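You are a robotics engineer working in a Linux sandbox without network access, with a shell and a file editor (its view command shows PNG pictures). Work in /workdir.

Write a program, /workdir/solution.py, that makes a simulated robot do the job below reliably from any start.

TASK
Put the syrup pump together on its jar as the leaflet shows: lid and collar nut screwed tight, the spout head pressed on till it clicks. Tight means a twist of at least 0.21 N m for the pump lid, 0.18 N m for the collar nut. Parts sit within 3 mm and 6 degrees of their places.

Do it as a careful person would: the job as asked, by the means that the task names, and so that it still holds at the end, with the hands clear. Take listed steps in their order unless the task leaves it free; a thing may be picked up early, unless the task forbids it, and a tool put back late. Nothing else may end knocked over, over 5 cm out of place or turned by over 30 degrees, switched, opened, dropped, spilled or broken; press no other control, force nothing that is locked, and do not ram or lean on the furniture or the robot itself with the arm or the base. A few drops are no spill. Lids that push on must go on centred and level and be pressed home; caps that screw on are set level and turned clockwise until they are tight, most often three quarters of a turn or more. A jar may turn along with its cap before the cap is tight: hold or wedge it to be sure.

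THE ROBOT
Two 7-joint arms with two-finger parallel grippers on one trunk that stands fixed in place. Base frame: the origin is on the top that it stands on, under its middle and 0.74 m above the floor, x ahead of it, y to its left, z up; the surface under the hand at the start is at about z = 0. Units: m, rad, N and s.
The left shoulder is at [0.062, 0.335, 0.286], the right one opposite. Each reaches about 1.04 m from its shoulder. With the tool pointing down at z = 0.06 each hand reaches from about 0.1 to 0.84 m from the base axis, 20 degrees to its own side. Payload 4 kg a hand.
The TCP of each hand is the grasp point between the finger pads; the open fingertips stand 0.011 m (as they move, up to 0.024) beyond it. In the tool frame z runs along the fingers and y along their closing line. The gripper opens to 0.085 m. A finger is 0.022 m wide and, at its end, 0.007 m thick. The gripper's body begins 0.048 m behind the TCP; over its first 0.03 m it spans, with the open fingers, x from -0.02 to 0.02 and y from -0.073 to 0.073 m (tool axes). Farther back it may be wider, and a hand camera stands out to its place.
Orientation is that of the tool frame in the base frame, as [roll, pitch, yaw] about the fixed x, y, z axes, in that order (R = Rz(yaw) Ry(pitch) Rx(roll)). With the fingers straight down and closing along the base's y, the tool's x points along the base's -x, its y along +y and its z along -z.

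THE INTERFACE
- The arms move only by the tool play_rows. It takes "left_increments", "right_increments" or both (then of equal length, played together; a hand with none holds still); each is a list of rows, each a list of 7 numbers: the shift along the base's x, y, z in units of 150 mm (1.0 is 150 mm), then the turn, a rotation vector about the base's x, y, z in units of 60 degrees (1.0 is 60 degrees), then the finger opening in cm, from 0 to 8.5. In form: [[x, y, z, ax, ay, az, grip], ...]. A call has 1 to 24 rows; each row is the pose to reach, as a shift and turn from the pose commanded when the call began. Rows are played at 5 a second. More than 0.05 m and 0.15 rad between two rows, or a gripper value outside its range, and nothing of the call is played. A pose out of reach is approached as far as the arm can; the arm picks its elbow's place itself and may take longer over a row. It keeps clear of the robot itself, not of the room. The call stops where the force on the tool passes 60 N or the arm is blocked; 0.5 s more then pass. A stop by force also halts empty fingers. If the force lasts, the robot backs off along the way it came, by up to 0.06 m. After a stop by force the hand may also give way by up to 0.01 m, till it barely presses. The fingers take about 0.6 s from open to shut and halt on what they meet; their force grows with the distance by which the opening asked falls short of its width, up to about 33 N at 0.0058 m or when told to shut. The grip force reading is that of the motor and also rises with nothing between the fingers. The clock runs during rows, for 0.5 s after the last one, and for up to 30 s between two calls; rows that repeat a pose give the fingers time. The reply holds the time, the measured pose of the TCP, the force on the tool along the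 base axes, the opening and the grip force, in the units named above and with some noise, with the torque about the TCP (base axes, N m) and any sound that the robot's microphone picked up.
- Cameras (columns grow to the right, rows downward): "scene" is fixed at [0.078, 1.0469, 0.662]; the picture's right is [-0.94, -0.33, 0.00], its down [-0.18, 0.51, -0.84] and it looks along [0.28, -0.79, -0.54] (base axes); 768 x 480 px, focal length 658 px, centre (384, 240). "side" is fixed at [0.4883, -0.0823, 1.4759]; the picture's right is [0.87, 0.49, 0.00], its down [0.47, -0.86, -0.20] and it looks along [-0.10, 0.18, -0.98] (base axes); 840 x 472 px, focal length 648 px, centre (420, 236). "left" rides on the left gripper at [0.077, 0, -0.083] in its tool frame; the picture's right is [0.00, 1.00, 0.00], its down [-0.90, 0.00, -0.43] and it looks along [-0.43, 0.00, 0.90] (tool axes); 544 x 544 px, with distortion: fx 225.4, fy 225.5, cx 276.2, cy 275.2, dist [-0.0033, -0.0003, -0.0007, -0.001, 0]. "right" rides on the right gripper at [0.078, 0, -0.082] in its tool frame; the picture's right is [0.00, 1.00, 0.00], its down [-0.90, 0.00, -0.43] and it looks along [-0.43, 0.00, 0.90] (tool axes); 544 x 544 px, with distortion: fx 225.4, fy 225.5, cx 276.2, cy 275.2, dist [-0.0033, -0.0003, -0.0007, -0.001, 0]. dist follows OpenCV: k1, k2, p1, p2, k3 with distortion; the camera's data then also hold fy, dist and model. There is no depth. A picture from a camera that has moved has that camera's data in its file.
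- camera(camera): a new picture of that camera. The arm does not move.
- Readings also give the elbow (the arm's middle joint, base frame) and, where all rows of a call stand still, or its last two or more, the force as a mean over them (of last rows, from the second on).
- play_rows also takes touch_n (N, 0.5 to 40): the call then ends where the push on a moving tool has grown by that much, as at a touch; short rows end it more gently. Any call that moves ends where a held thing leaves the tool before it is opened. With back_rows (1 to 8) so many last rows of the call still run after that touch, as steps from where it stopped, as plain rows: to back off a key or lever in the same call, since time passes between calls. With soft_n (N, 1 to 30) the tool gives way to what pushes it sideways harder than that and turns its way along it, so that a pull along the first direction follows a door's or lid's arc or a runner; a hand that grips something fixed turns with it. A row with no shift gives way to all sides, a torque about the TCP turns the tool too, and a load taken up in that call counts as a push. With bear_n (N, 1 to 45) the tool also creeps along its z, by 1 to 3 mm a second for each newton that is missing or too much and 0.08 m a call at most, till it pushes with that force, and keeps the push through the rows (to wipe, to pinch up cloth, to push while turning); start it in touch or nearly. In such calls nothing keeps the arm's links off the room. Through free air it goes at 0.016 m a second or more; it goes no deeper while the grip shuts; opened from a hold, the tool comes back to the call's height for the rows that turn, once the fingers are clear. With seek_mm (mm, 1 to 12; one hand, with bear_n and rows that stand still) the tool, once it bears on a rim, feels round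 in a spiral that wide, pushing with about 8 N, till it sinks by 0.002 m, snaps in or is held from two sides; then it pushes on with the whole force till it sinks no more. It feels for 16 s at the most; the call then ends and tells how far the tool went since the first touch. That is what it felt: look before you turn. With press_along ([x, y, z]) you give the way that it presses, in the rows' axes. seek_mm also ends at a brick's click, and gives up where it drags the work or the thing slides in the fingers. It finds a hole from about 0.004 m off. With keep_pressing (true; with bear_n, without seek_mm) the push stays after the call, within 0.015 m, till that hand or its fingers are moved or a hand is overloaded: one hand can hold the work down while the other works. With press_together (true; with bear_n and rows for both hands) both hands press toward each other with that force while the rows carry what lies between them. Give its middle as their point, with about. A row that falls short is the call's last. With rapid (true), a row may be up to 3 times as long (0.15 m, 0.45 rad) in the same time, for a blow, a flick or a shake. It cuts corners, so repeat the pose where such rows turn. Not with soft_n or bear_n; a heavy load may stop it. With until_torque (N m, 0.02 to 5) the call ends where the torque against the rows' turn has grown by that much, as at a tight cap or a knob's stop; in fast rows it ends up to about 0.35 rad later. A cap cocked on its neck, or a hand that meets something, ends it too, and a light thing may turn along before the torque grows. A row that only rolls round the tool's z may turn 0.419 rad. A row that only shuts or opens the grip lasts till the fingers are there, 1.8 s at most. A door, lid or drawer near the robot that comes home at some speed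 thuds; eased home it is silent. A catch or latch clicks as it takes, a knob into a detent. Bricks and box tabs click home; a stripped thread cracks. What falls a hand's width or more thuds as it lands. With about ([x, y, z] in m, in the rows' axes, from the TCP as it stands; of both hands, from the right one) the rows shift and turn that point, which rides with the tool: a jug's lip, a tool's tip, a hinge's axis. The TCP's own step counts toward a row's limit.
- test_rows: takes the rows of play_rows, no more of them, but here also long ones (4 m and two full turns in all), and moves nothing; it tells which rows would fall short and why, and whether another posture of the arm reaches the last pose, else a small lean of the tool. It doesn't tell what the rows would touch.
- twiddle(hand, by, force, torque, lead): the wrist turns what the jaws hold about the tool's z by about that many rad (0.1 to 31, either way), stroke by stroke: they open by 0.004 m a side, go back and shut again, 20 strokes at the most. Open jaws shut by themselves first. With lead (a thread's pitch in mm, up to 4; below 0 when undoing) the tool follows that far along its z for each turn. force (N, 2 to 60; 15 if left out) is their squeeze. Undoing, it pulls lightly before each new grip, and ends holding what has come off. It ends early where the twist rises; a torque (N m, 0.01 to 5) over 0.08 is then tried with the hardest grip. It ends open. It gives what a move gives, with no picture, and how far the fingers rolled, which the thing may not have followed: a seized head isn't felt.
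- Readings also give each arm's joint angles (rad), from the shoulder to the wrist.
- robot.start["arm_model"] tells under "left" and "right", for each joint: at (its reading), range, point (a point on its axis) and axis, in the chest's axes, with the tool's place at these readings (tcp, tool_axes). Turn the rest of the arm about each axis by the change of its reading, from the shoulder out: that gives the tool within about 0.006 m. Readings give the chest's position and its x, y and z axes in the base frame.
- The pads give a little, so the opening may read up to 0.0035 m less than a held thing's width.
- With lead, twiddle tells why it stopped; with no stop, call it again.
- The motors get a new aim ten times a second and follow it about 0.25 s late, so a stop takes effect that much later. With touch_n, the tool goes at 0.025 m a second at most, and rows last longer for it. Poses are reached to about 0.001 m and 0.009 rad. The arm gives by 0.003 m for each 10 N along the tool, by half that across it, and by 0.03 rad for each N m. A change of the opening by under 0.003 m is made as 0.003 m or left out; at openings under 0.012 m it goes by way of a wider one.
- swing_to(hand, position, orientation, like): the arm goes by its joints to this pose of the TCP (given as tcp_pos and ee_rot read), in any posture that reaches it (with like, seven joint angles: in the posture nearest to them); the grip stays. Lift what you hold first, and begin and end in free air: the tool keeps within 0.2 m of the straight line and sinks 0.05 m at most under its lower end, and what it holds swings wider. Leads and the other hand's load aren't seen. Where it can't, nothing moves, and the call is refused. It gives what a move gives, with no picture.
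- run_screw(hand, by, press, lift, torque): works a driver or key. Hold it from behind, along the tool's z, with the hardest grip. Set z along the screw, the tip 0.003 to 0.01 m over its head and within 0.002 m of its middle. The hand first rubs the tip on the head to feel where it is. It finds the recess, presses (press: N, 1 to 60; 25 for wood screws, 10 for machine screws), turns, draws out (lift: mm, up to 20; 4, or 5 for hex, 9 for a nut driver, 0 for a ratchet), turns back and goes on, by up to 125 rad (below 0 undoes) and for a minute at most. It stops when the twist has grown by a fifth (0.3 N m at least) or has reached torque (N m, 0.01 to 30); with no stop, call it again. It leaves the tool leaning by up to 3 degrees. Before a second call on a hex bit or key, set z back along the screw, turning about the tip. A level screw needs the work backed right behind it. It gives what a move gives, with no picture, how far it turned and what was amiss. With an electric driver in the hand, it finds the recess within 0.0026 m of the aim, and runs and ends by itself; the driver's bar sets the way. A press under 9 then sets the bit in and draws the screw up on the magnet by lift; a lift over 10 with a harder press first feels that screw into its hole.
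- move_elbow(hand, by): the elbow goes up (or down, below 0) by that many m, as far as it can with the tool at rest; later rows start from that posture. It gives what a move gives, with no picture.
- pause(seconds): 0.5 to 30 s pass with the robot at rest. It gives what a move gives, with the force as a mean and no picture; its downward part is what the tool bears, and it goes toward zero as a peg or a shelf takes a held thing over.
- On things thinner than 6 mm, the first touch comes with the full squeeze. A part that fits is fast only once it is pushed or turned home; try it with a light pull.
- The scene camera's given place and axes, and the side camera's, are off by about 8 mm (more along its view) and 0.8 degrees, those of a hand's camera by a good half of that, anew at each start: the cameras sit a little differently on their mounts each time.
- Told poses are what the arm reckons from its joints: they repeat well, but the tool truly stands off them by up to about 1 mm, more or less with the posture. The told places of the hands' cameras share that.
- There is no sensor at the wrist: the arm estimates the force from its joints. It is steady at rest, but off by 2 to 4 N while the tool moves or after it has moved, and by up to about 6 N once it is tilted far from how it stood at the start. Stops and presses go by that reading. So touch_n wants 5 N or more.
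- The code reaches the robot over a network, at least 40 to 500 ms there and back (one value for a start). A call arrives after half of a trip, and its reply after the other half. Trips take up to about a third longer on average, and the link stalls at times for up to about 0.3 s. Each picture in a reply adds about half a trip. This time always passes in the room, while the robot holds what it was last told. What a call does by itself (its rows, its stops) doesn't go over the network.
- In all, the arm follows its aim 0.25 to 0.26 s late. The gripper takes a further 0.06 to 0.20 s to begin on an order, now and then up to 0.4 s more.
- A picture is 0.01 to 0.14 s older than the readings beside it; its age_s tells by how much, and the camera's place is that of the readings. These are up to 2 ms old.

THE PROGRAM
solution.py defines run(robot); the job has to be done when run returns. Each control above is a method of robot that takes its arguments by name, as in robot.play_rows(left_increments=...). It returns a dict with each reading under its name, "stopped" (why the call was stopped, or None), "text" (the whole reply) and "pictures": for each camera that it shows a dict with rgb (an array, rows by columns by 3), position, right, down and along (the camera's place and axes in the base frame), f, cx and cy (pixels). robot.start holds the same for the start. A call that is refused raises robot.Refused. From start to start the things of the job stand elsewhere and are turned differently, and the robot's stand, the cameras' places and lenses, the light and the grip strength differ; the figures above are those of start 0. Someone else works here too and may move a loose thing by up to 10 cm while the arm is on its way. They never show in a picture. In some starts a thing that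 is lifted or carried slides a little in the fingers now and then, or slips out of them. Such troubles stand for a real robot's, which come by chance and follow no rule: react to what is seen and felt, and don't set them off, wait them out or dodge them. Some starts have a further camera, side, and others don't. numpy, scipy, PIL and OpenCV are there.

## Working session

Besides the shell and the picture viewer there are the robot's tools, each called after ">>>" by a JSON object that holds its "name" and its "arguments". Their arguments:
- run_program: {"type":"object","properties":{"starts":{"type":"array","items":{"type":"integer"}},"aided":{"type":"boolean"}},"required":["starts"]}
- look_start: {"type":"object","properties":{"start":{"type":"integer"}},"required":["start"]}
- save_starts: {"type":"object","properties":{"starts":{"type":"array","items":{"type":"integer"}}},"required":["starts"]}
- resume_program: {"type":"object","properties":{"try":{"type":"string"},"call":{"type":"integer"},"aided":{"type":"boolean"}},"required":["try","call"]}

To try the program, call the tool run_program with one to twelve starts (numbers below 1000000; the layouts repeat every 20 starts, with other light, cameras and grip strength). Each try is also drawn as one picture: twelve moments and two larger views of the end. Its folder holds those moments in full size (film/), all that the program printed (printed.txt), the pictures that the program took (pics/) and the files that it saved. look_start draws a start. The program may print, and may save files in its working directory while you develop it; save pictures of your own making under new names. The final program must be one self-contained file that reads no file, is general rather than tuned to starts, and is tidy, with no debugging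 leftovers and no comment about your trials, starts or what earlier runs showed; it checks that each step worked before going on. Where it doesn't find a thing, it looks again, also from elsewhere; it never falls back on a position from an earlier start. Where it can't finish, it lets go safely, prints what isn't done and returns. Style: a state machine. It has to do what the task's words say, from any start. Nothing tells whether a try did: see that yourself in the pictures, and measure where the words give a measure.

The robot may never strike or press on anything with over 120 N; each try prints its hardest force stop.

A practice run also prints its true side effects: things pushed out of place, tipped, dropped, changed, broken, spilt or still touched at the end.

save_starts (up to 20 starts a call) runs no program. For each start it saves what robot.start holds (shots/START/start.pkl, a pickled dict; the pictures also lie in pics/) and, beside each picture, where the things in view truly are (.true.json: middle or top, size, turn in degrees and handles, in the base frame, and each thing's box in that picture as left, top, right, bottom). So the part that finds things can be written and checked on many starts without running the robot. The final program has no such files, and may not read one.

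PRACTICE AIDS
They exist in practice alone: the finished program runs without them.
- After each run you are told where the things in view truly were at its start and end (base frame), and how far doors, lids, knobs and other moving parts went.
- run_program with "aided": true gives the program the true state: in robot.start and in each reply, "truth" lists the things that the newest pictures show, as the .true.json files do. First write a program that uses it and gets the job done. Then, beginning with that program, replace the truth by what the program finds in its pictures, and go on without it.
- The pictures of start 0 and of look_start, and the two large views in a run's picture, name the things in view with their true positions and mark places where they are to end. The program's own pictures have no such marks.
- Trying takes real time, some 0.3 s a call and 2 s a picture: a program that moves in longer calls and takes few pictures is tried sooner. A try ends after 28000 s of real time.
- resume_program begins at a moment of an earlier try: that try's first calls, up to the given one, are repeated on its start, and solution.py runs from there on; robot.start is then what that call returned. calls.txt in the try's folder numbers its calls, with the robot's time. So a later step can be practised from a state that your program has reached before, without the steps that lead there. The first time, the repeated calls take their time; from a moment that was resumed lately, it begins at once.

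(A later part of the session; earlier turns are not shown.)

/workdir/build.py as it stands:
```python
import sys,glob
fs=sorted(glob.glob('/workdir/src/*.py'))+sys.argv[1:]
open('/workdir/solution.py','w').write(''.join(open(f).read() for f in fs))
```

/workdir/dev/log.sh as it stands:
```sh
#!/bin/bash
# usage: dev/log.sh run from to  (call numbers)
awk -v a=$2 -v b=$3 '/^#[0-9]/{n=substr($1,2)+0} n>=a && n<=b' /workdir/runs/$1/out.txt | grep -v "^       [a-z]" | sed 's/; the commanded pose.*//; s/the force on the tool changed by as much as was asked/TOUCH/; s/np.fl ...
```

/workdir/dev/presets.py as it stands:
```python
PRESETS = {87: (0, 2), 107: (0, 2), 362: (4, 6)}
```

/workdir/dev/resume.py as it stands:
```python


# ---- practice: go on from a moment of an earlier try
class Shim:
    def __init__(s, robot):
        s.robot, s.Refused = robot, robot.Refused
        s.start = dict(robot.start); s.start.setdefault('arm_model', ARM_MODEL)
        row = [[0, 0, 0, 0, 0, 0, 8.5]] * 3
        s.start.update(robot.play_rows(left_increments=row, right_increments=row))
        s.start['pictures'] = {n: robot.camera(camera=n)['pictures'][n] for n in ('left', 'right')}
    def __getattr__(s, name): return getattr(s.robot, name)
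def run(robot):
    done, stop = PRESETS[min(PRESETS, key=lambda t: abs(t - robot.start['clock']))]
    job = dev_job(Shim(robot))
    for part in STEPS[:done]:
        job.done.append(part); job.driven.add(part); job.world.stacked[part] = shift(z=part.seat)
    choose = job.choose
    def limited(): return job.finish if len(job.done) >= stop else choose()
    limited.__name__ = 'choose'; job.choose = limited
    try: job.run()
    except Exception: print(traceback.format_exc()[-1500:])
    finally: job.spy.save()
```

```bash
cd /workdir && dev/log.sh 022_start130 0 200 | head -120
```

```text
#0 t=89 survey pump lid
      on pump pump lid 1.12 off [3.3 1.  1.2] lean 2.4 yaw 0.3 err [ 0.3 -0.7 -0.5] 1.5deg
      top [-15. -49.  73.  76.] walls [(array([1., 0., 0.]), (0.7200000000000006))]
#27 t=143 check pump lid
      refind syrup jar 0.95 err [ 4.1  1.5 -0.4] 0.0deg
      on pump pump lid 0.94 off [-1.  -0.7  1.2] lean 2.7 yaw -0.1 err [ 1.1  0.  -0.3] 1.4deg
      refind syrup jar 0.94 err [ 3.   0.5 -0.5] 0.0deg
      on pump pump lid 0.87 off [-0.3 -0.7  1.9] lean 2.5 yaw 0.0 err [ 0.7 -1.1  0.4] 0.9deg
      refind syrup jar 0.96 err [ 3.   0.6 -0.4] 0.0deg
      on pump pump lid 0.84 off [-0.3 -0.7  2. ] lean 2.7 yaw 0.0 err [ 0.7 -1.   0.6] 1.0deg
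check: the pump lid is not in its place
#39 t=186 choose pump lid
      plan left pump lid cost 1.44 tilt 0 to lean 0 w 0.0516 final True cpu 1.3
#39 t=186 approach pump lid
      refind pump lid 1.17 err [ 0.3 -0.9  0.1] 1.2deg
      refind pump lid 0.95 err [ 0.8 -1.4 -2. ] 3.0deg
#46 t=201 choose pump lid
      plan left pump lid cost 1.45 tilt 15 to lean 0 w 0.0516 final True cpu 1.3
#46 t=201 approach pump lid
      refind pump lid 1.05 err [ 1.1 -0.1 -1.9] 3.0deg
      refind pump lid 0.98 err [ 1.2 -0.3 -1.5] 3.0deg
#53 t=215 grip pump lid
       #56 t=220.5 p=[0.355, 0.2281, 0.1472] yaw=-2.098 q7=1.861 F=[-3.9, 0.9, 4.3] T=[0.2, -0.24, -0.11] w=0.0521 g=29.4
#56 t=220 lift pump lid
#57 t=221 align pump lid
      held pump lid change [1.5 0.  1. ] 0.1deg err [ 1.6 -0.  -0.7] 0.1deg
      refind syrup jar 1.12 err [ 0.  -0.3 -0.5] 0.0deg
      held pump lid change [-0.1  0.   0.1] 0.1deg err [ 0.4  0.5 -0.4] 0.2deg
      refind syrup jar 1.15 err [ 1.4 -1.2 -0.4] 0.0deg
#64 t=230 insert pump lid
   #65 play_rows: stopped in row 4 (left hand): TOUCH
      lower #65 t=231.8 p=[0.3541, 0.2269, 0.1477] yaw=-2.096 q7=1.857 F=[0.3, 0.4, 0.3] T=[0.42, 0.08, -0.16] w=0.0515 g=29.3 foot 111.0 err [ 0.2  0.1 -0.5] 0.2deg
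#65 t=232 release pump lid
#68 t=235 check pump lid
      refind syrup jar 1.20 err [ 1.1 -0.1 -0.7] 0.0deg
      on pump pump lid 1.16 off [-0.   0.  -0.2] lean 0.1 yaw 0.0 err [ 1.1 -0.1 -0.8] 0.1deg
#70 t=236 choose pump lid
      plan left pump lid cost 1.00 tilt 0 to lean -1 w 0.0516 final True cpu 0.1
#70 t=236 approach pump lid
      refind syrup jar 1.25 err [ 0.4 -0.5 -0.5] 0.0deg
      refind syrup jar 1.22 err [ 0.3 -0.6 -0.5] 0.0deg
#77 t=248 grip pump lid
       #80 t=254.0 p=[0.3513, 0.2212, 0.1479] yaw=1.833 q7=-2.189 F=[0.9, -1.4, 2.9] T=[0.21, 0.15, -0.14] w=0.0515 g=29.6
#80 t=254 screw pump lid
      twist 3.36 -> False total 3.36 #81 t=259.9 p=[0.3512, 0.2223, 0.1456] yaw=-1.527 q7=0.78 F=[-1.5, -0.2, 10.9] T=[0.17, 0.26, -0.08] w=0.0515 g=29.8
      twist 2.66 -> False total 6.02 #82 t=264.7 p=[0.3516, 0.2216, 0.1437] yaw=2.096 q7=2.836 F=[-1.2, 0.3, 9.6] T=[-0.04, 0.03, -0.12] w=0.0515 g=30.1
      twist 2.70 -> False total 8.72 #88 t=282.1 p=[0.3517, 0.2219, 0.1414] yaw=2.759 q7=2.347 F=[0.8, -0.1, 8.2] T=[-0.18, 0.21, -0.02] w=0.0515 g=29.5
      twist 0.50 -> False total 9.21 #89 t=288.7 p=[0.3517, 0.2217, 0.1409] yaw=2.267 q7=2.721 F=[0.1, 0.0, 9.2] T=[-0.06, 0.19, 0.18] w=0.0515 g=29.5
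   #94 play_rows: stopped in row 7 (left hand): the torque grew by the amount asked
      twist 0.50 -> True total 9.33 #94 t=298.3 p=[0.352, 0.2219, 0.1409] yaw=2.923 q7=2.222 F=[1.0, -1.0, 0.6] T=[0.05, 0.14, -0.12] w=0.0515 g=29.9
   #99 play_rows: stopped in row 12 (left hand): the torque grew by the amount asked
      twist 0.50 -> True total 9.54 #99 t=309.3 p=[0.353, 0.2223, 0.1387] yaw=-2.859 q7=1.84 F=[3.8, -1.2, 2.4] T=[0.04, 0.21, -0.5] w=0.0521 g=29.7
#99 t=309 release pump lid
#102 t=313 check pump lid
      refind syrup jar 1.23 err [ 0.9 -0.5 -0.5] 0.0deg
      on pump pump lid 0.92 off [ 0.2  0.1 -0.3] lean 0.3 yaw 0.0 err [ 1.2 -0.3 -0.9] 0.3deg
#104 t=314 choose pump barrel
      plan right pump barrel cost 3.14 tilt 105 to lean 87 w 0.0282 final False cpu 1.7
#104 t=314 approach pump barrel
      refind pump barrel 1.26 err [-0.2  0.4  1.2] 0.4deg
      refind pump barrel 1.28 err [-0.4  0.3  1.1] 0.4deg
#111 t=329 grip pump barrel
       #114 t=334.2 p=[0.1233, -0.0018, 0.029] yaw=0.023 q7=-1.244 F=[0.0, 0.1, 0.6] T=[-0.12, -0.06, 0.07] w=0.0277 g=29.6
#114 t=334 lift pump barrel
#115 t=335 set_down pump barrel
      held pump barrel change [ 0.4 -0.   0.4] 0.5deg err [-0.8 -0.2  1. ] 0.9deg
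   #120 play_rows: stopped in row 6 (right hand): TOUCH
      lower #120 t=345.1 p=[0.4776, -0.1811, 0.0289] yaw=0.522 q7=-0.234 F=[0.1, 0.0, 0.1] T=[-0.18, 0.04, -0.16] w=0.0277 g=29.7 foot 10.8 err [0.2 0.1 0.8] 0.8deg
#123 t=349 choose pump barrel
      plan left pump barrel cost 4.40 tilt 60 to lean 0 w 0.0282 final True cpu 1.5
#123 t=349 approach pump barrel
      refind pump barrel 1.20 err [ 1.4 -0.3  0.9] 0.5deg
      refind pump barrel 1.16 err [ 1.9 -0.2  0.8] 0.5deg
#130 t=364 grip pump barrel
       #133 t=369.4 p=[0.4559, -0.1917, 0.0281] yaw=-2.632 q7=1.052 F=[0.3, -0.2, -1.4] T=[-0.11, -0.1, 0.0] w=0.0281 g=29.4
#133 t=369 lift pump barrel
#134 t=370 align pump barrel
      held pump barrel change [-0.3  0.2 -0. ] 0.1deg err [ 0.9 -1.3 -1.4] 0.1deg
      refind syrup jar 1.13 err [ 0.7 -0.8 -0.5] 0.0deg
#138 t=380 insert pump barrel
      lower #140 t=386.7 p=[0.3542, 0.2318, 0.1695] yaw=-1.842 q7=1.63 F=[2.3, 0.1, 7.8] T=[0.63, -0.12, -0.43] w=0.0281 g=29.8 foot 51.0 err [ 0.4  0.3 -1.5] 0.2deg
#140 t=387 release pump barrel
#143 t=390 check pump barrel
      refind syrup jar 1.30 err [ 0.6 -0.5 -0.6] 0.0deg
      on pump pump barrel 0.90 off [ 0.4 -0.1 -0.7] lean 0.3 yaw 0.0 err [ 0.6 -0.5 -1.3] 0.3deg
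#145 t=391 finish valve ball
not done: valve ball, pump spring, pump plunger, guide bush, collar nut, portion ring, spout head
```

>>> {"name": "resume_program", "arguments": {"try": "018_start143", "call": 48, "aided": true}}

```text
start 143: the program ran to its end; ended at 485 s after 186 calls; force stops 0; side effects: none; picture: runs/023_start143/film.png
truly, at the start (base frame, m): syrup jar middle [0.49, -0.107, 0.058], turned 8.0 degrees; pump barrel middle [0.174, -0.17, 0.014], turned -80.0 degrees; pump spring middle [0.48, 0.006, 0.023], turned -69.0 degrees; pump plunger middle [0.171, -0.016, 0.054], turned 160.0 degrees; guide bush middle [0.472, 0.126, 0.013], turned 81.0 degrees; portion ring middle [0.33, 0.127, 0.008], turned 128.0 degrees; pump lid middle [0.7, -0.103, 0.022], turned 31.0 degrees; collar nut middle [0.589, 0.195, 0.014], turned 30.0 degrees; spout head middle [0.83, -0.029, 0.013], turned -75.0 degrees; drain rack middle [0.195, -0.024, 0.027], turned 160.0 degrees; leaflet middle [0.796, -0.325, 0.133], turned 177.0 degrees
truly, at the end (base frame, m): syrup jar middle [0.49, -0.111, 0.058], turned 4.0 degrees; pump barrel middle [0.489, -0.111, 0.088], turned -29.0 degrees; valve ball middle [0.056, -0.125, 0.007], turned -21.0 degrees; pump spring middle [0.48, 0.006, 0.023], turned -69.0 degrees; pump plunger middle [0.171, -0.016, 0.054], turned 160.0 degrees; guide bush middle [0.472, 0.126, 0.013], turned 81.0 degrees; portion ring middle [0.33, 0.127, 0.008], turned 128.0 degrees; pump lid middle [0.49, -0.111, 0.127], turned 160.0 degrees; collar nut middle [0.589, 0.195, 0.014], turned 30.0 degrees; spout head middle [0.83, -0.029, 0.013], turned -75.0 degrees
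not done: valve ball, pump spring, pump plunger, guide bush, collar nut, portion ring, spout head
```

>>> {"name": "resume_program", "arguments": {"try": "018_start131", "call": 201, "aided": true}}

```text
start 131: the program ran to its end; ended at 506 s after 77 calls; force stops 0; side effects: none; picture: runs/024_start131/film.png
truly, at the start (base frame, m): syrup jar middle [0.34, 0.076, 0.058], turned -95.0 degrees; pump barrel middle [0.397, -0.227, 0.016], turned 49.0 degrees; valve ball middle [0.246, -0.231, 0.007], turned -121.0 degrees; pump spring middle [0.439, -0.031, 0.023], turned -173.0 degrees; pump plunger middle [0.463, -0.24, 0.054], turned -109.0 degrees; guide bush middle [0.176, -0.007, 0.013], turned 178.0 degrees; portion ring middle [0.333, -0.111, 0.008], turned 120.0 degrees; pump lid middle [0.36, 0.278, 0.022], turned -81.0 degrees; collar nut middle [0.192, 0.116, 0.014], turned 48.0 degrees; spout head middle [0.177, 0.433, 0.013], turned 117.0 degrees; drain rack middle [0.472, -0.217, 0.027], turned -109.0 degrees; leaflet middle [0.591, 0.422, 0.133], turned -95.0 degrees
truly, at the end (base frame, m): syrup jar middle [0.341, 0.076, 0.058], turned -95.0 degrees; pump barrel middle [0.341, 0.077, 0.088], turned -122.0 degrees; pump spring middle [0.34, 0.076, 0.109], turned 159.0 degrees; pump plunger middle [0.341, 0.077, 0.177], turned 123.0 degrees; guide bush middle [0.34, 0.077, 0.162], turned 179.0 degrees; portion ring middle [0.333, -0.111, 0.008], turned 120.0 degrees; pump lid middle [0.341, 0.076, 0.127], turned 123.0 degrees; collar nut middle [0.192, 0.116, 0.014], turned 48.0 degrees; spout head middle [0.177, 0.433, 0.013], turned 117.0 degrees
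not done: collar nut, portion ring, spout head
```

```bash
cd /workdir && dev/log.sh 023_start143 0 130 150 | grep -v "refind\|twist" | head -70; echo; dev/log.sh 024_start131 0 70 150| head -50
```

```text
#0 t=108 survey pump lid
   #1 play_rows: hardest press of base, trunk or arm so far: 56 N
   #3 play_rows: hardest press of base, trunk or arm so far: 56 N
   #4 play_rows: hardest press of base, trunk or arm so far: 56 N
   #6 play_rows: hardest press of base, trunk or arm so far: 56 N
   #7 play_rows: hardest press of base, trunk or arm so far: 56 N
   #9 play_rows: hardest press of base, trunk or arm so far: 56 N
   #10 play_rows: hardest press of base, trunk or arm so far: 56 N
   #12 play_rows: hardest press of base, trunk or arm so far: 56 N
   #13 play_rows: hardest press of base, trunk or arm so far: 56 N
   #15 play_rows: hardest press of base, trunk or arm so far: 56 N
   #16 play_rows: hardest press of base, trunk or arm so far: 56 N
   #17 play_rows: hardest press of base, trunk or arm so far: 56 N
   #19 play_rows: hardest press of base, trunk or arm so far: 56 N
   #20 play_rows: hardest press of base, trunk or arm so far: 56 N
   #22 play_rows: hardest press of base, trunk or arm so far: 56 N
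   #23 play_rows: hardest press of base, trunk or arm so far: 56 N
      on pump pump lid 0.18 off [1.9 0.5 0.6] lean 3.2 yaw 0.1 no truth
      top [-14. -48. 111.  40.] walls [(array([-0., -1., -0.]), (0.4700000000000227))]
#24 t=146 choose pump lid
      plan left pump lid cost 10.50 tilt 120 to lean 45 w 0.0025 final False cpu 2.2
#24 t=146 approach pump lid
   #25 play_rows: hardest press of base, trunk or arm so far: 56 N
   #26 play_rows: hardest press of base, trunk or arm so far: 56 N
   #27 play_rows: hardest press of base, trunk or arm so far: 56 N
   #28 play_rows: hardest press of base, trunk or arm so far: 56 N
   #30 play_rows: hardest press of base, trunk or arm so far: 56 N
   #31 play_rows: hardest press of base, trunk or arm so far: 56 N
#32 t=190 grip pump lid
   #33 play_rows: hardest press of base, trunk or arm so far: 56 N
   #34 play_rows: hardest press of base, trunk or arm so far: 56 N
   #35 play_rows: hardest press of base, trunk or arm so far: 56 N
       #35 t=194.8 p=[0.7494, -0.0097, 0.0579] yaw=2.1 q7=-0.686 F=[2.0, -2.3, -0.8] T=[0.21, 0.67, -0.07] w=0.0026 g=38.2
#35 t=195 lift pump lid
   #36 play_rows: hardest press of base, trunk or arm so far: 56 N
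#36 t=196 set_down pump lid
   #37 play_rows: hardest press of base, trunk or arm so far: 56 N
   #38 play_rows: hardest press of base, trunk or arm so far: 56 N
      held pump lid change [ 0.5 -0.9 -4.2] 3.6deg err [2.3 5.5 0.7] 51.5deg
   #40 play_rows: hardest press of base, trunk or arm so far: 56 N
   #41 play_rows: hardest press of base, trunk or arm so far: 56 N
      lower #41 t=205.8 p=[0.3368, 0.2772, 0.04] yaw=-0.969 q7=-2.651 F=[1.3, -0.2, -0.6] T=[0.03, 0.73, -0.55] w=0.0026 g=37.8 foot 40.0 err [ 2.1  7
   #42 play_rows: hardest press of base, trunk or arm so far: 56 N
   #43 play_rows: hardest press of base, trunk or arm so far: 56 N
   #44 play_rows: hardest press of base, trunk or arm so far: 56 N
   #45 play_rows: hardest press of base, trunk or arm so far: 56 N
#45 t=211 survey pump lid
   #46 play_rows: hardest press of base, trunk or arm so far: 56 N
   #47 play_rows: hardest press of base, trunk or arm so far: 56 N
   #48 play_rows: hardest press of base, trunk or arm so far: 56 N
   #49 play_rows: hardest press of base, trunk or arm so far: 56 N
   #51 play_rows: hardest press of base, trunk or arm so far: 56 N
   #52 play_rows: hardest press of base, trunk or arm so far: 56 N
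   #53 play_rows: hardest press of base, trunk or arm so far: 56 N
   #55 play_rows: hardest press of base, trunk or arm so far: 56 N
   #56 play_rows: hardest press of base, trunk or arm so far: 56 N
   #58 play_rows: hardest press of base, trunk or arm so far: 56 N
   #59 play_rows: hardest press of base, trunk or arm so far: 56 N
   #61 play_rows: hardest press of base, trunk or arm so far: 56 N
   #62 play_rows: hardest press of base, trunk or arm so far: 56 N
   #63 play_rows: hardest press of base, trunk or arm so far: 56 N
   #64 play_rows: hardest press of base, trunk or arm so far: 56 N
   #66 play_rows: hardest press of base, trunk or arm so far: 56 N
   #67 play_rows: hardest press of base, trunk or arm so far: 56 N
   #68 play_rows: hardest press of base, trunk or arm so far: 56 N
   #70 play_rows: hardest press of base, trunk or arm so far: 56 N
   #71 play_rows: hardest press of base, trunk or arm so far: 56 N
   #73 play_rows: hardest press of base, trunk or arm so far: 56 N
   #74 play_rows: hardest press of base, trunk or arm so far: 56 N
      on pump pump lid 0.17 off [1.4 1.  0.2] lean 2.8 yaw 0.1 err [ 119.2 -450.9  110.7] 2.8deg

#0 t=365 survey pump plunger
      on pump pump plunger 0.14 off [0.5 0.  0.6] lean 0.5 yaw 0.0 err [-190.2  543.5  128.9] 93.8deg
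      top [ -9. -54.  79.  71.] walls [(array([1., 0., 0.]), (0.7750000000000006))]
#24 t=399 choose pump plunger
      plan right pump plunger cost 5.71 tilt 75 to lean 0 w 0.0100 final True cpu 0.5
#24 t=399 approach pump plunger
      refind pump plunger 1.22 err [-22.8 -72.5   0.2] 159.8deg
      refind pump plunger 1.09 err [-23.  -72.7   0.2] 159.7deg
#32 t=440 grip pump plunger
       #35 t=444.0 p=[0.5207, -0.469, 0.0268] yaw=1.391 q7=0.857 F=[0.6, -0.1, 2.8] T=[0.16, -0.04, 0.03] w=0.0095 g=42.5
#35 t=444 lift pump plunger
#36 t=445 align pump plunger
      held pump plunger change [-0.1 -0.1  0.1] 0.2deg err [ 2.9  2.3 -0.1] 5.1deg
      refind syrup jar 1.29 err [-1.2  2.8 -0.5] 0.0deg
      held pump plunger change [-0.1 -0.1 -0. ] 0.1deg err [ 3.3  2.5 -0.5] 5.1deg
      refind syrup jar 1.21 err [-1.1  2.6 -0.4] 0.0deg
#43 t=455 insert pump plunger
   #44 play_rows: stopped in row 6 (right hand): TOUCH
      lower #44 t=456.4 p=[0.355, 0.064, 0.2332] yaw=2.367 q7=1.826 F=[-0.1, -1.2, 2.9] T=[-0.54, -0.14, -0.05] w=0.0095 g=42.7 foot 155.2 err [ 4.1  
   #45 play_rows: stopped in row 3 (right hand): TOUCH
      lower #45 t=457.6 p=[0.3552, 0.0636, 0.2331] yaw=2.365 q7=1.826 F=[0.0, -2.0, 3.4] T=[-0.63, -0.23, -0.09] w=0.0095 g=43.2 foot 155.1 err [ 4.3 
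   #46 play_rows: the right tool went since the first touch: [0.0033, -0.0027, -0.0255] | stopped in row 3 (right hand): it sank and bears again, or i
      lower #47 t=465.4 p=[0.3583, 0.0608, 0.2073] yaw=2.339 q7=1.85 F=[-0.9, -0.8, 5.8] T=[-0.75, -0.2, -0.01] w=0.0095 g=42.4 foot 129.3 err [ 1.9  
#47 t=465 release pump plunger
#50 t=468 check pump plunger
      refind syrup jar 0.82 err [-1.3  2.3 -0.4] 0.0deg
      on pump pump plunger 0.94 off [0.1 0.1 0.8] lean 0.5 yaw 0.0 err [-1.3  1.5  1. ] 0.5deg
#52 t=469 choose guide bush
      plan left guide bush cost 2.41 tilt 0 to lean 0 w 0.0178 final True cpu 1.3
#52 t=469 approach guide bush
      refind guide bush 1.21 err [ 0.1  2.1 -0.5] 0.0deg
      refind guide bush 1.23 err [ 0.2  2.1 -0.4] 0.0deg
#59 t=484 grip guide bush
       #62 t=488.2 p=[0.1769, -0.0053, 0.0393] yaw=-1.833 q7=0.079 F=[1.1, 0.1, 0.2] T=[0.06, 0.01, 0.07] w=0.0176 g=43.1
#62 t=488 lift guide bush
#63 t=489 align guide bush
      held guide bush change [ 1.4 -0.   1.4] 0.1deg err [-0.2  2.6 -0.4] 0.1deg
      refind syrup jar 1.43 err [-0.9  2.2 -0.5] 0.0deg
#67 t=494 insert guide bush
      lower #68 t=499.5 p=[0.3404, 0.0795, 0.1882] yaw=-1.833 q7=0.853 F=[-0.3, 0.2, 5.6] T=[0.24, 0.04, 0.04] w=0.0176 g=43.2 foot 148.5 err [-1.   1
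#68 t=500 release guide bush
```

View /workdir/runs/023_start143/film.png

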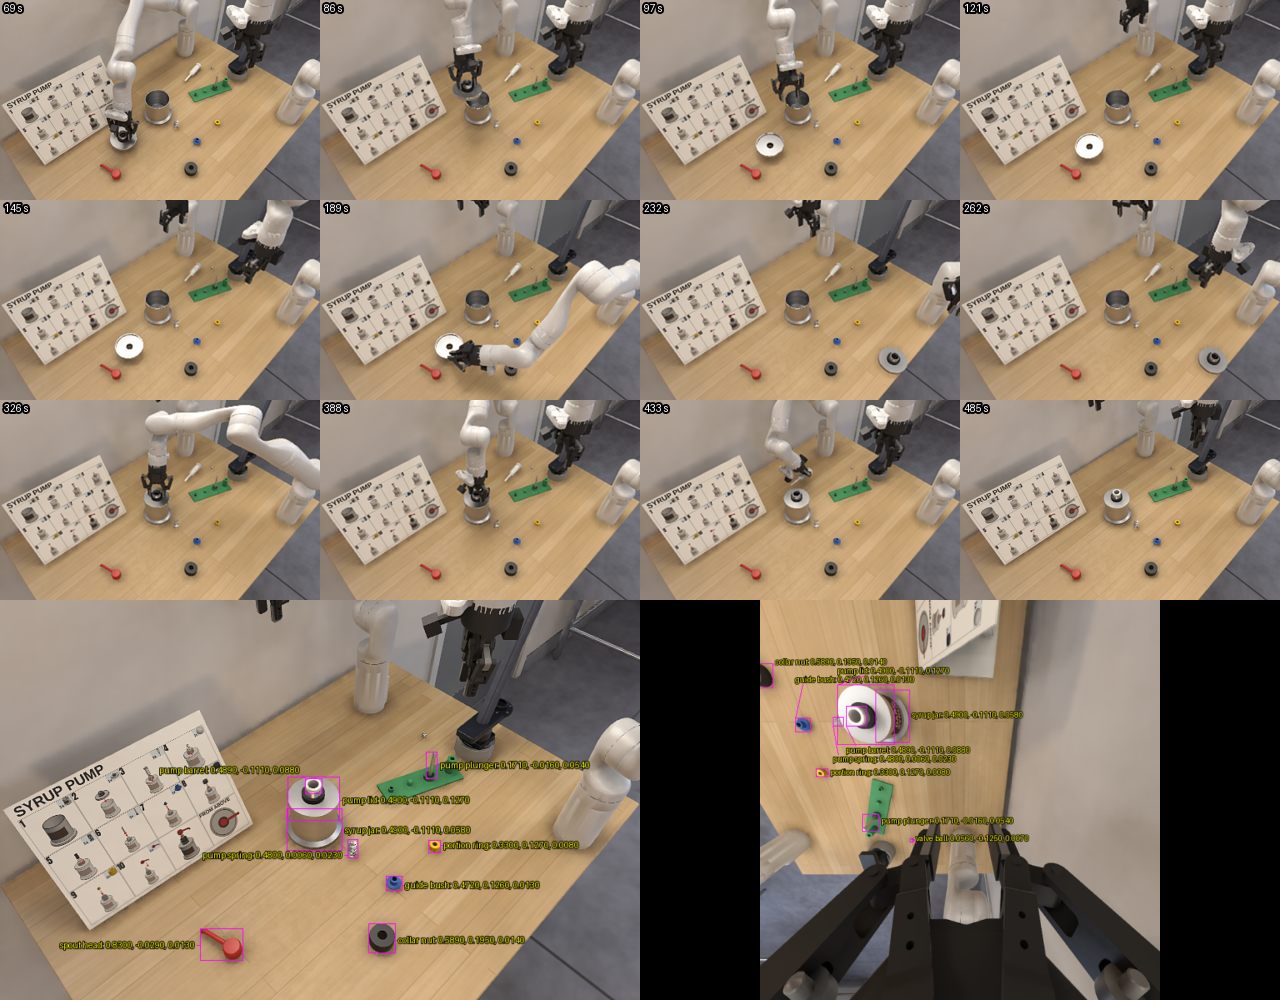

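```bash
cd /workdir && export OMP_NUM_THREADS=1 && python3 build.py && (python3 dev/t_carry.py 10 11 12 13 14 > /tmp/b0.txt 2>&1 & python3 dev/t_carry.py 15 16 17 18 19 > /tmp/b1.txt 2>&1; wait); cut -c1-200 /tmp/b0.txt /tmp/b1.txt
```

```text
the pump is put together
10 clock 536 cpu 41 rows 152 mean 0.110 sum 16.7 over .26: 0 lsw 0 (0.0005, 'insert pump spring') (0.0376, 'set_down pump barrel')
     set_down pump barrel (pump barrel) rows 16 max 0.16 mean 0.10 swing 0 dist 0.40 rot 0.51 q7 -1.3 -> -0.2 
the pump is put together
11 clock 519 cpu 42 rows 130 mean 0.148 sum 19.2 over .26: 0 lsw 0 (0.0006, 'insert valve ball') (0.0219, 'approach spout head')
     align pump barrel (pump barrel) rows 29 max 0.24 mean 0.19 swing 0 dist 0.37 rot 3.02 q7 -0.6 -> 2.2 
the pump is put together
12 clock 500 cpu 47 rows 111 mean 0.133 sum 14.8 over .26: 0 lsw 0 (0.0005, 'insert valve ball') (0.0076, 'survey pump lid')
the pump is put together
13 clock 524 cpu 46 rows 118 mean 0.139 sum 16.4 over .26: 0 lsw 0 (0.0005, 'insert valve ball') (-0.0073, 'survey pump lid')
the pump is put together
14 clock 489 cpu 44 rows 111 mean 0.129 sum 14.3 over .26: 0 lsw 0 (0.0006, 'insert valve ball') (0.0616, 'grip portion ring')
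the pump is put together
15 clock 531 cpu 52 rows 184 mean 0.126 sum 23.2 over .26: 10 lsw 0 (0.0003, 'set_down spout head') (0.0612, 'grip collar nut')
     set_down spout head (spout head) rows 31 max 0.30 mean 0.22 swing 0 dist 0.50 rot 2.65 q7 -2.7 -> -2.3 bear 1.0 q [ 0.3  0.8  0.4  2.3 -0.3  0.9 -2.7]
the pump is put together
16 clock 503 cpu 42 rows 124 mean 0.159 sum 19.7 over .26: 9 lsw 0 (0.0005, 'insert pump spring') (0.0168, 'align spout head')
     align spout head (spout head) rows 27 max 0.30 mean 0.24 swing 0 dist 0.47 rot 2.83 q7 0.4 -> -1.9 bear 1.0 q [ 1.2  1.1 -0.4  0.9  0.3  0.9  0.4]
the pump is put together
17 clock 531 cpu 48 rows 156 mean 0.107 sum 16.7 over .26: 0 lsw 0 (0.0005, 'insert valve ball') (0.0616, 'approach valve ball')
the pump is put together
18 clock 526 cpu 50 rows 154 mean 0.111 sum 17.1 over .26: 0 lsw 0 (0.0005, 'insert valve ball') (0.0567, 'grip spout head')
the pump is put together
19 clock 507 cpu 48 rows 113 mean 0.157 sum 17.7 over .26: 10 lsw 0 (0.001, 'grip portion ring') (0.0237, 'approach spout head')
     align spout head (spout head) rows 22 max 0.30 mean 0.24 swing 0 dist 0.37 rot 2.13 q7 2.3 -> 1.0 bear 1.0 q [1.7 0.8 0.  1.7 0.3 0.5 2.3]
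```

```bash
cd /workdir && export OMP_NUM_THREADS=1 && (timeout 560 python3 dev/t_survey2.py 0 015_ > /tmp/b0.txt 2>&1 & timeout 560 python3 dev/t_survey2.py 1 015_ > /tmp/b1.txt 2>&1; wait); cut -c1-200 /tmp/b0.txt /tmp/b1.txt; cat dev/t_att.py
```

```text
start84 0 19 ball 0.77
start84 1 15 ball 0.73
start84 2 12 
start86 0 17 ball 0.92 BAD[ 1. -4.  0.  0.] lean 0
start86 1 10 ball 0.90 BAD[ 1. -4.  0.  0.] lean 0
start86 2 11 
start88 0 22 spri 0.79
start88 1 12 
start88 2 11 
start88 3 10 
start88 4 11 
start90 0 24 
start90 1 17 spri 0.59 MISSING(hunch 1)
start90 2 18 spri 0.53 MISSING(hunch 2)
start90 3 18 spri 0.48 MISSING(hunch 13)
start90 4 18 spri 0.49 MISSING(hunch 13)
start90 5 18 spri 0.50 MISSING(hunch 13)
start93 0 18 
start93 1 13 
start93 2 13 bush 0.69
start95 0 19 ball 0.74
start95 1 12 
start95 2 12 head 0.95 BAD[-1.  1.  6.  0.] lean 90
start85 0 19 
start85 1 12 
start85 2 10 
start85 3 9 
start85 4 9 
start85 5 8 
start87 0 20 
start87 1 9 
start87 2 13 nut 0.98 BAD[ 2. -1. -5.  0.] lean 26 head 0.80
start87 3 11 
start89 0 19 
start89 1 16 
start89 2 14 
start89 3 16 
start89 4 16 plun 1.33 BAD[-2.  2.  4.  0.] lean 30
start89 5 13 
start92 0 17 
start92 1 13 
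start92 2 11 
start94 0 18 
start94 1 11 
start94 2 11 
start98 0 26 spri 0.88 BAD[ 3.  2. -1.  0.] lean 0 ball 0.78
start98 1 18 spri 0.86 BAD[ 4.  3. -1.  0.] lean 0
start98 2 13 
exec(open('/workdir/dev/vis.py').read())
n=0; tm=Counter(); E={}
for run in sorted(os.path.basename(d) for a in sys.argv[2:] for d in glob.glob(f'/workdir/runs/{a}*'))[int(sys.argv[1])::2]:
    P,eyes,look=eyes_for(run); W=eyes.world
    for G in groups(P,'approach'):
        p=G[0]; set_world(W,p); name=p['tag'].partition(' ')[2]; th=PARTS[name]
        if th in W.stacked or name not in p['T'] or th not in W.poses or W.poses[th][2,3]>0.1: continue
        t=p['T'][name]; V=[look(p)]; mid=lambda T: (transform(T,(0.032*(th is SPOUT),0,t['size'][2]/2))-t['centre'])*1000
        if length(mid(W.poses[th]))>15: continue
        n+=1; t0=time.time(); before=W.poses[th]; r=eyes.lies_otherwise(th,V); tm[name]=max(tm[name],round(time.time()-t0,1))
        if r: print(run,p['n'],name,'SWITCH truth',t['tilt'],'was',round(lean_of(before)/DEGREE),'now',round(lean_of(W.poses[th])/DEGREE),mid(W.poses[th])); continue
        for q in G[:2]:
            if q is not p: V.append(look(q))
            sc,T=eyes.refind(th,V); W.put(th,T)
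            if not eyes.is_there(th,T,V): print(run,p['n'],name,'NOT THERE',mid(T))
        a=min(abs(lean_of(T)/DEGREE-t['tilt']),abs(180-lean_of(T)/DEGREE-t['tilt']))*(th is not BALL); E.setdefault(name,[]).append(np.r_[np.abs(mid(T)),a])
        if length(mid(T))>2.5 or a>2.5: print(run,p['n'],name,'truth',t['tilt'],'fit',round(lean_of(T)/DEGREE,1),mid(T))
print(n,dict(tm)); [print(k,np.mean(v,0)) for k,v in E.items()]
```

```bash
cd /workdir && python3 build.py && rm -rf src_025 && cp -r src src_025 && awk 'length>120' solution.py | wc -l && grep -c "truth\|pickle\|open(" solution.py
```

```text
0
0
```

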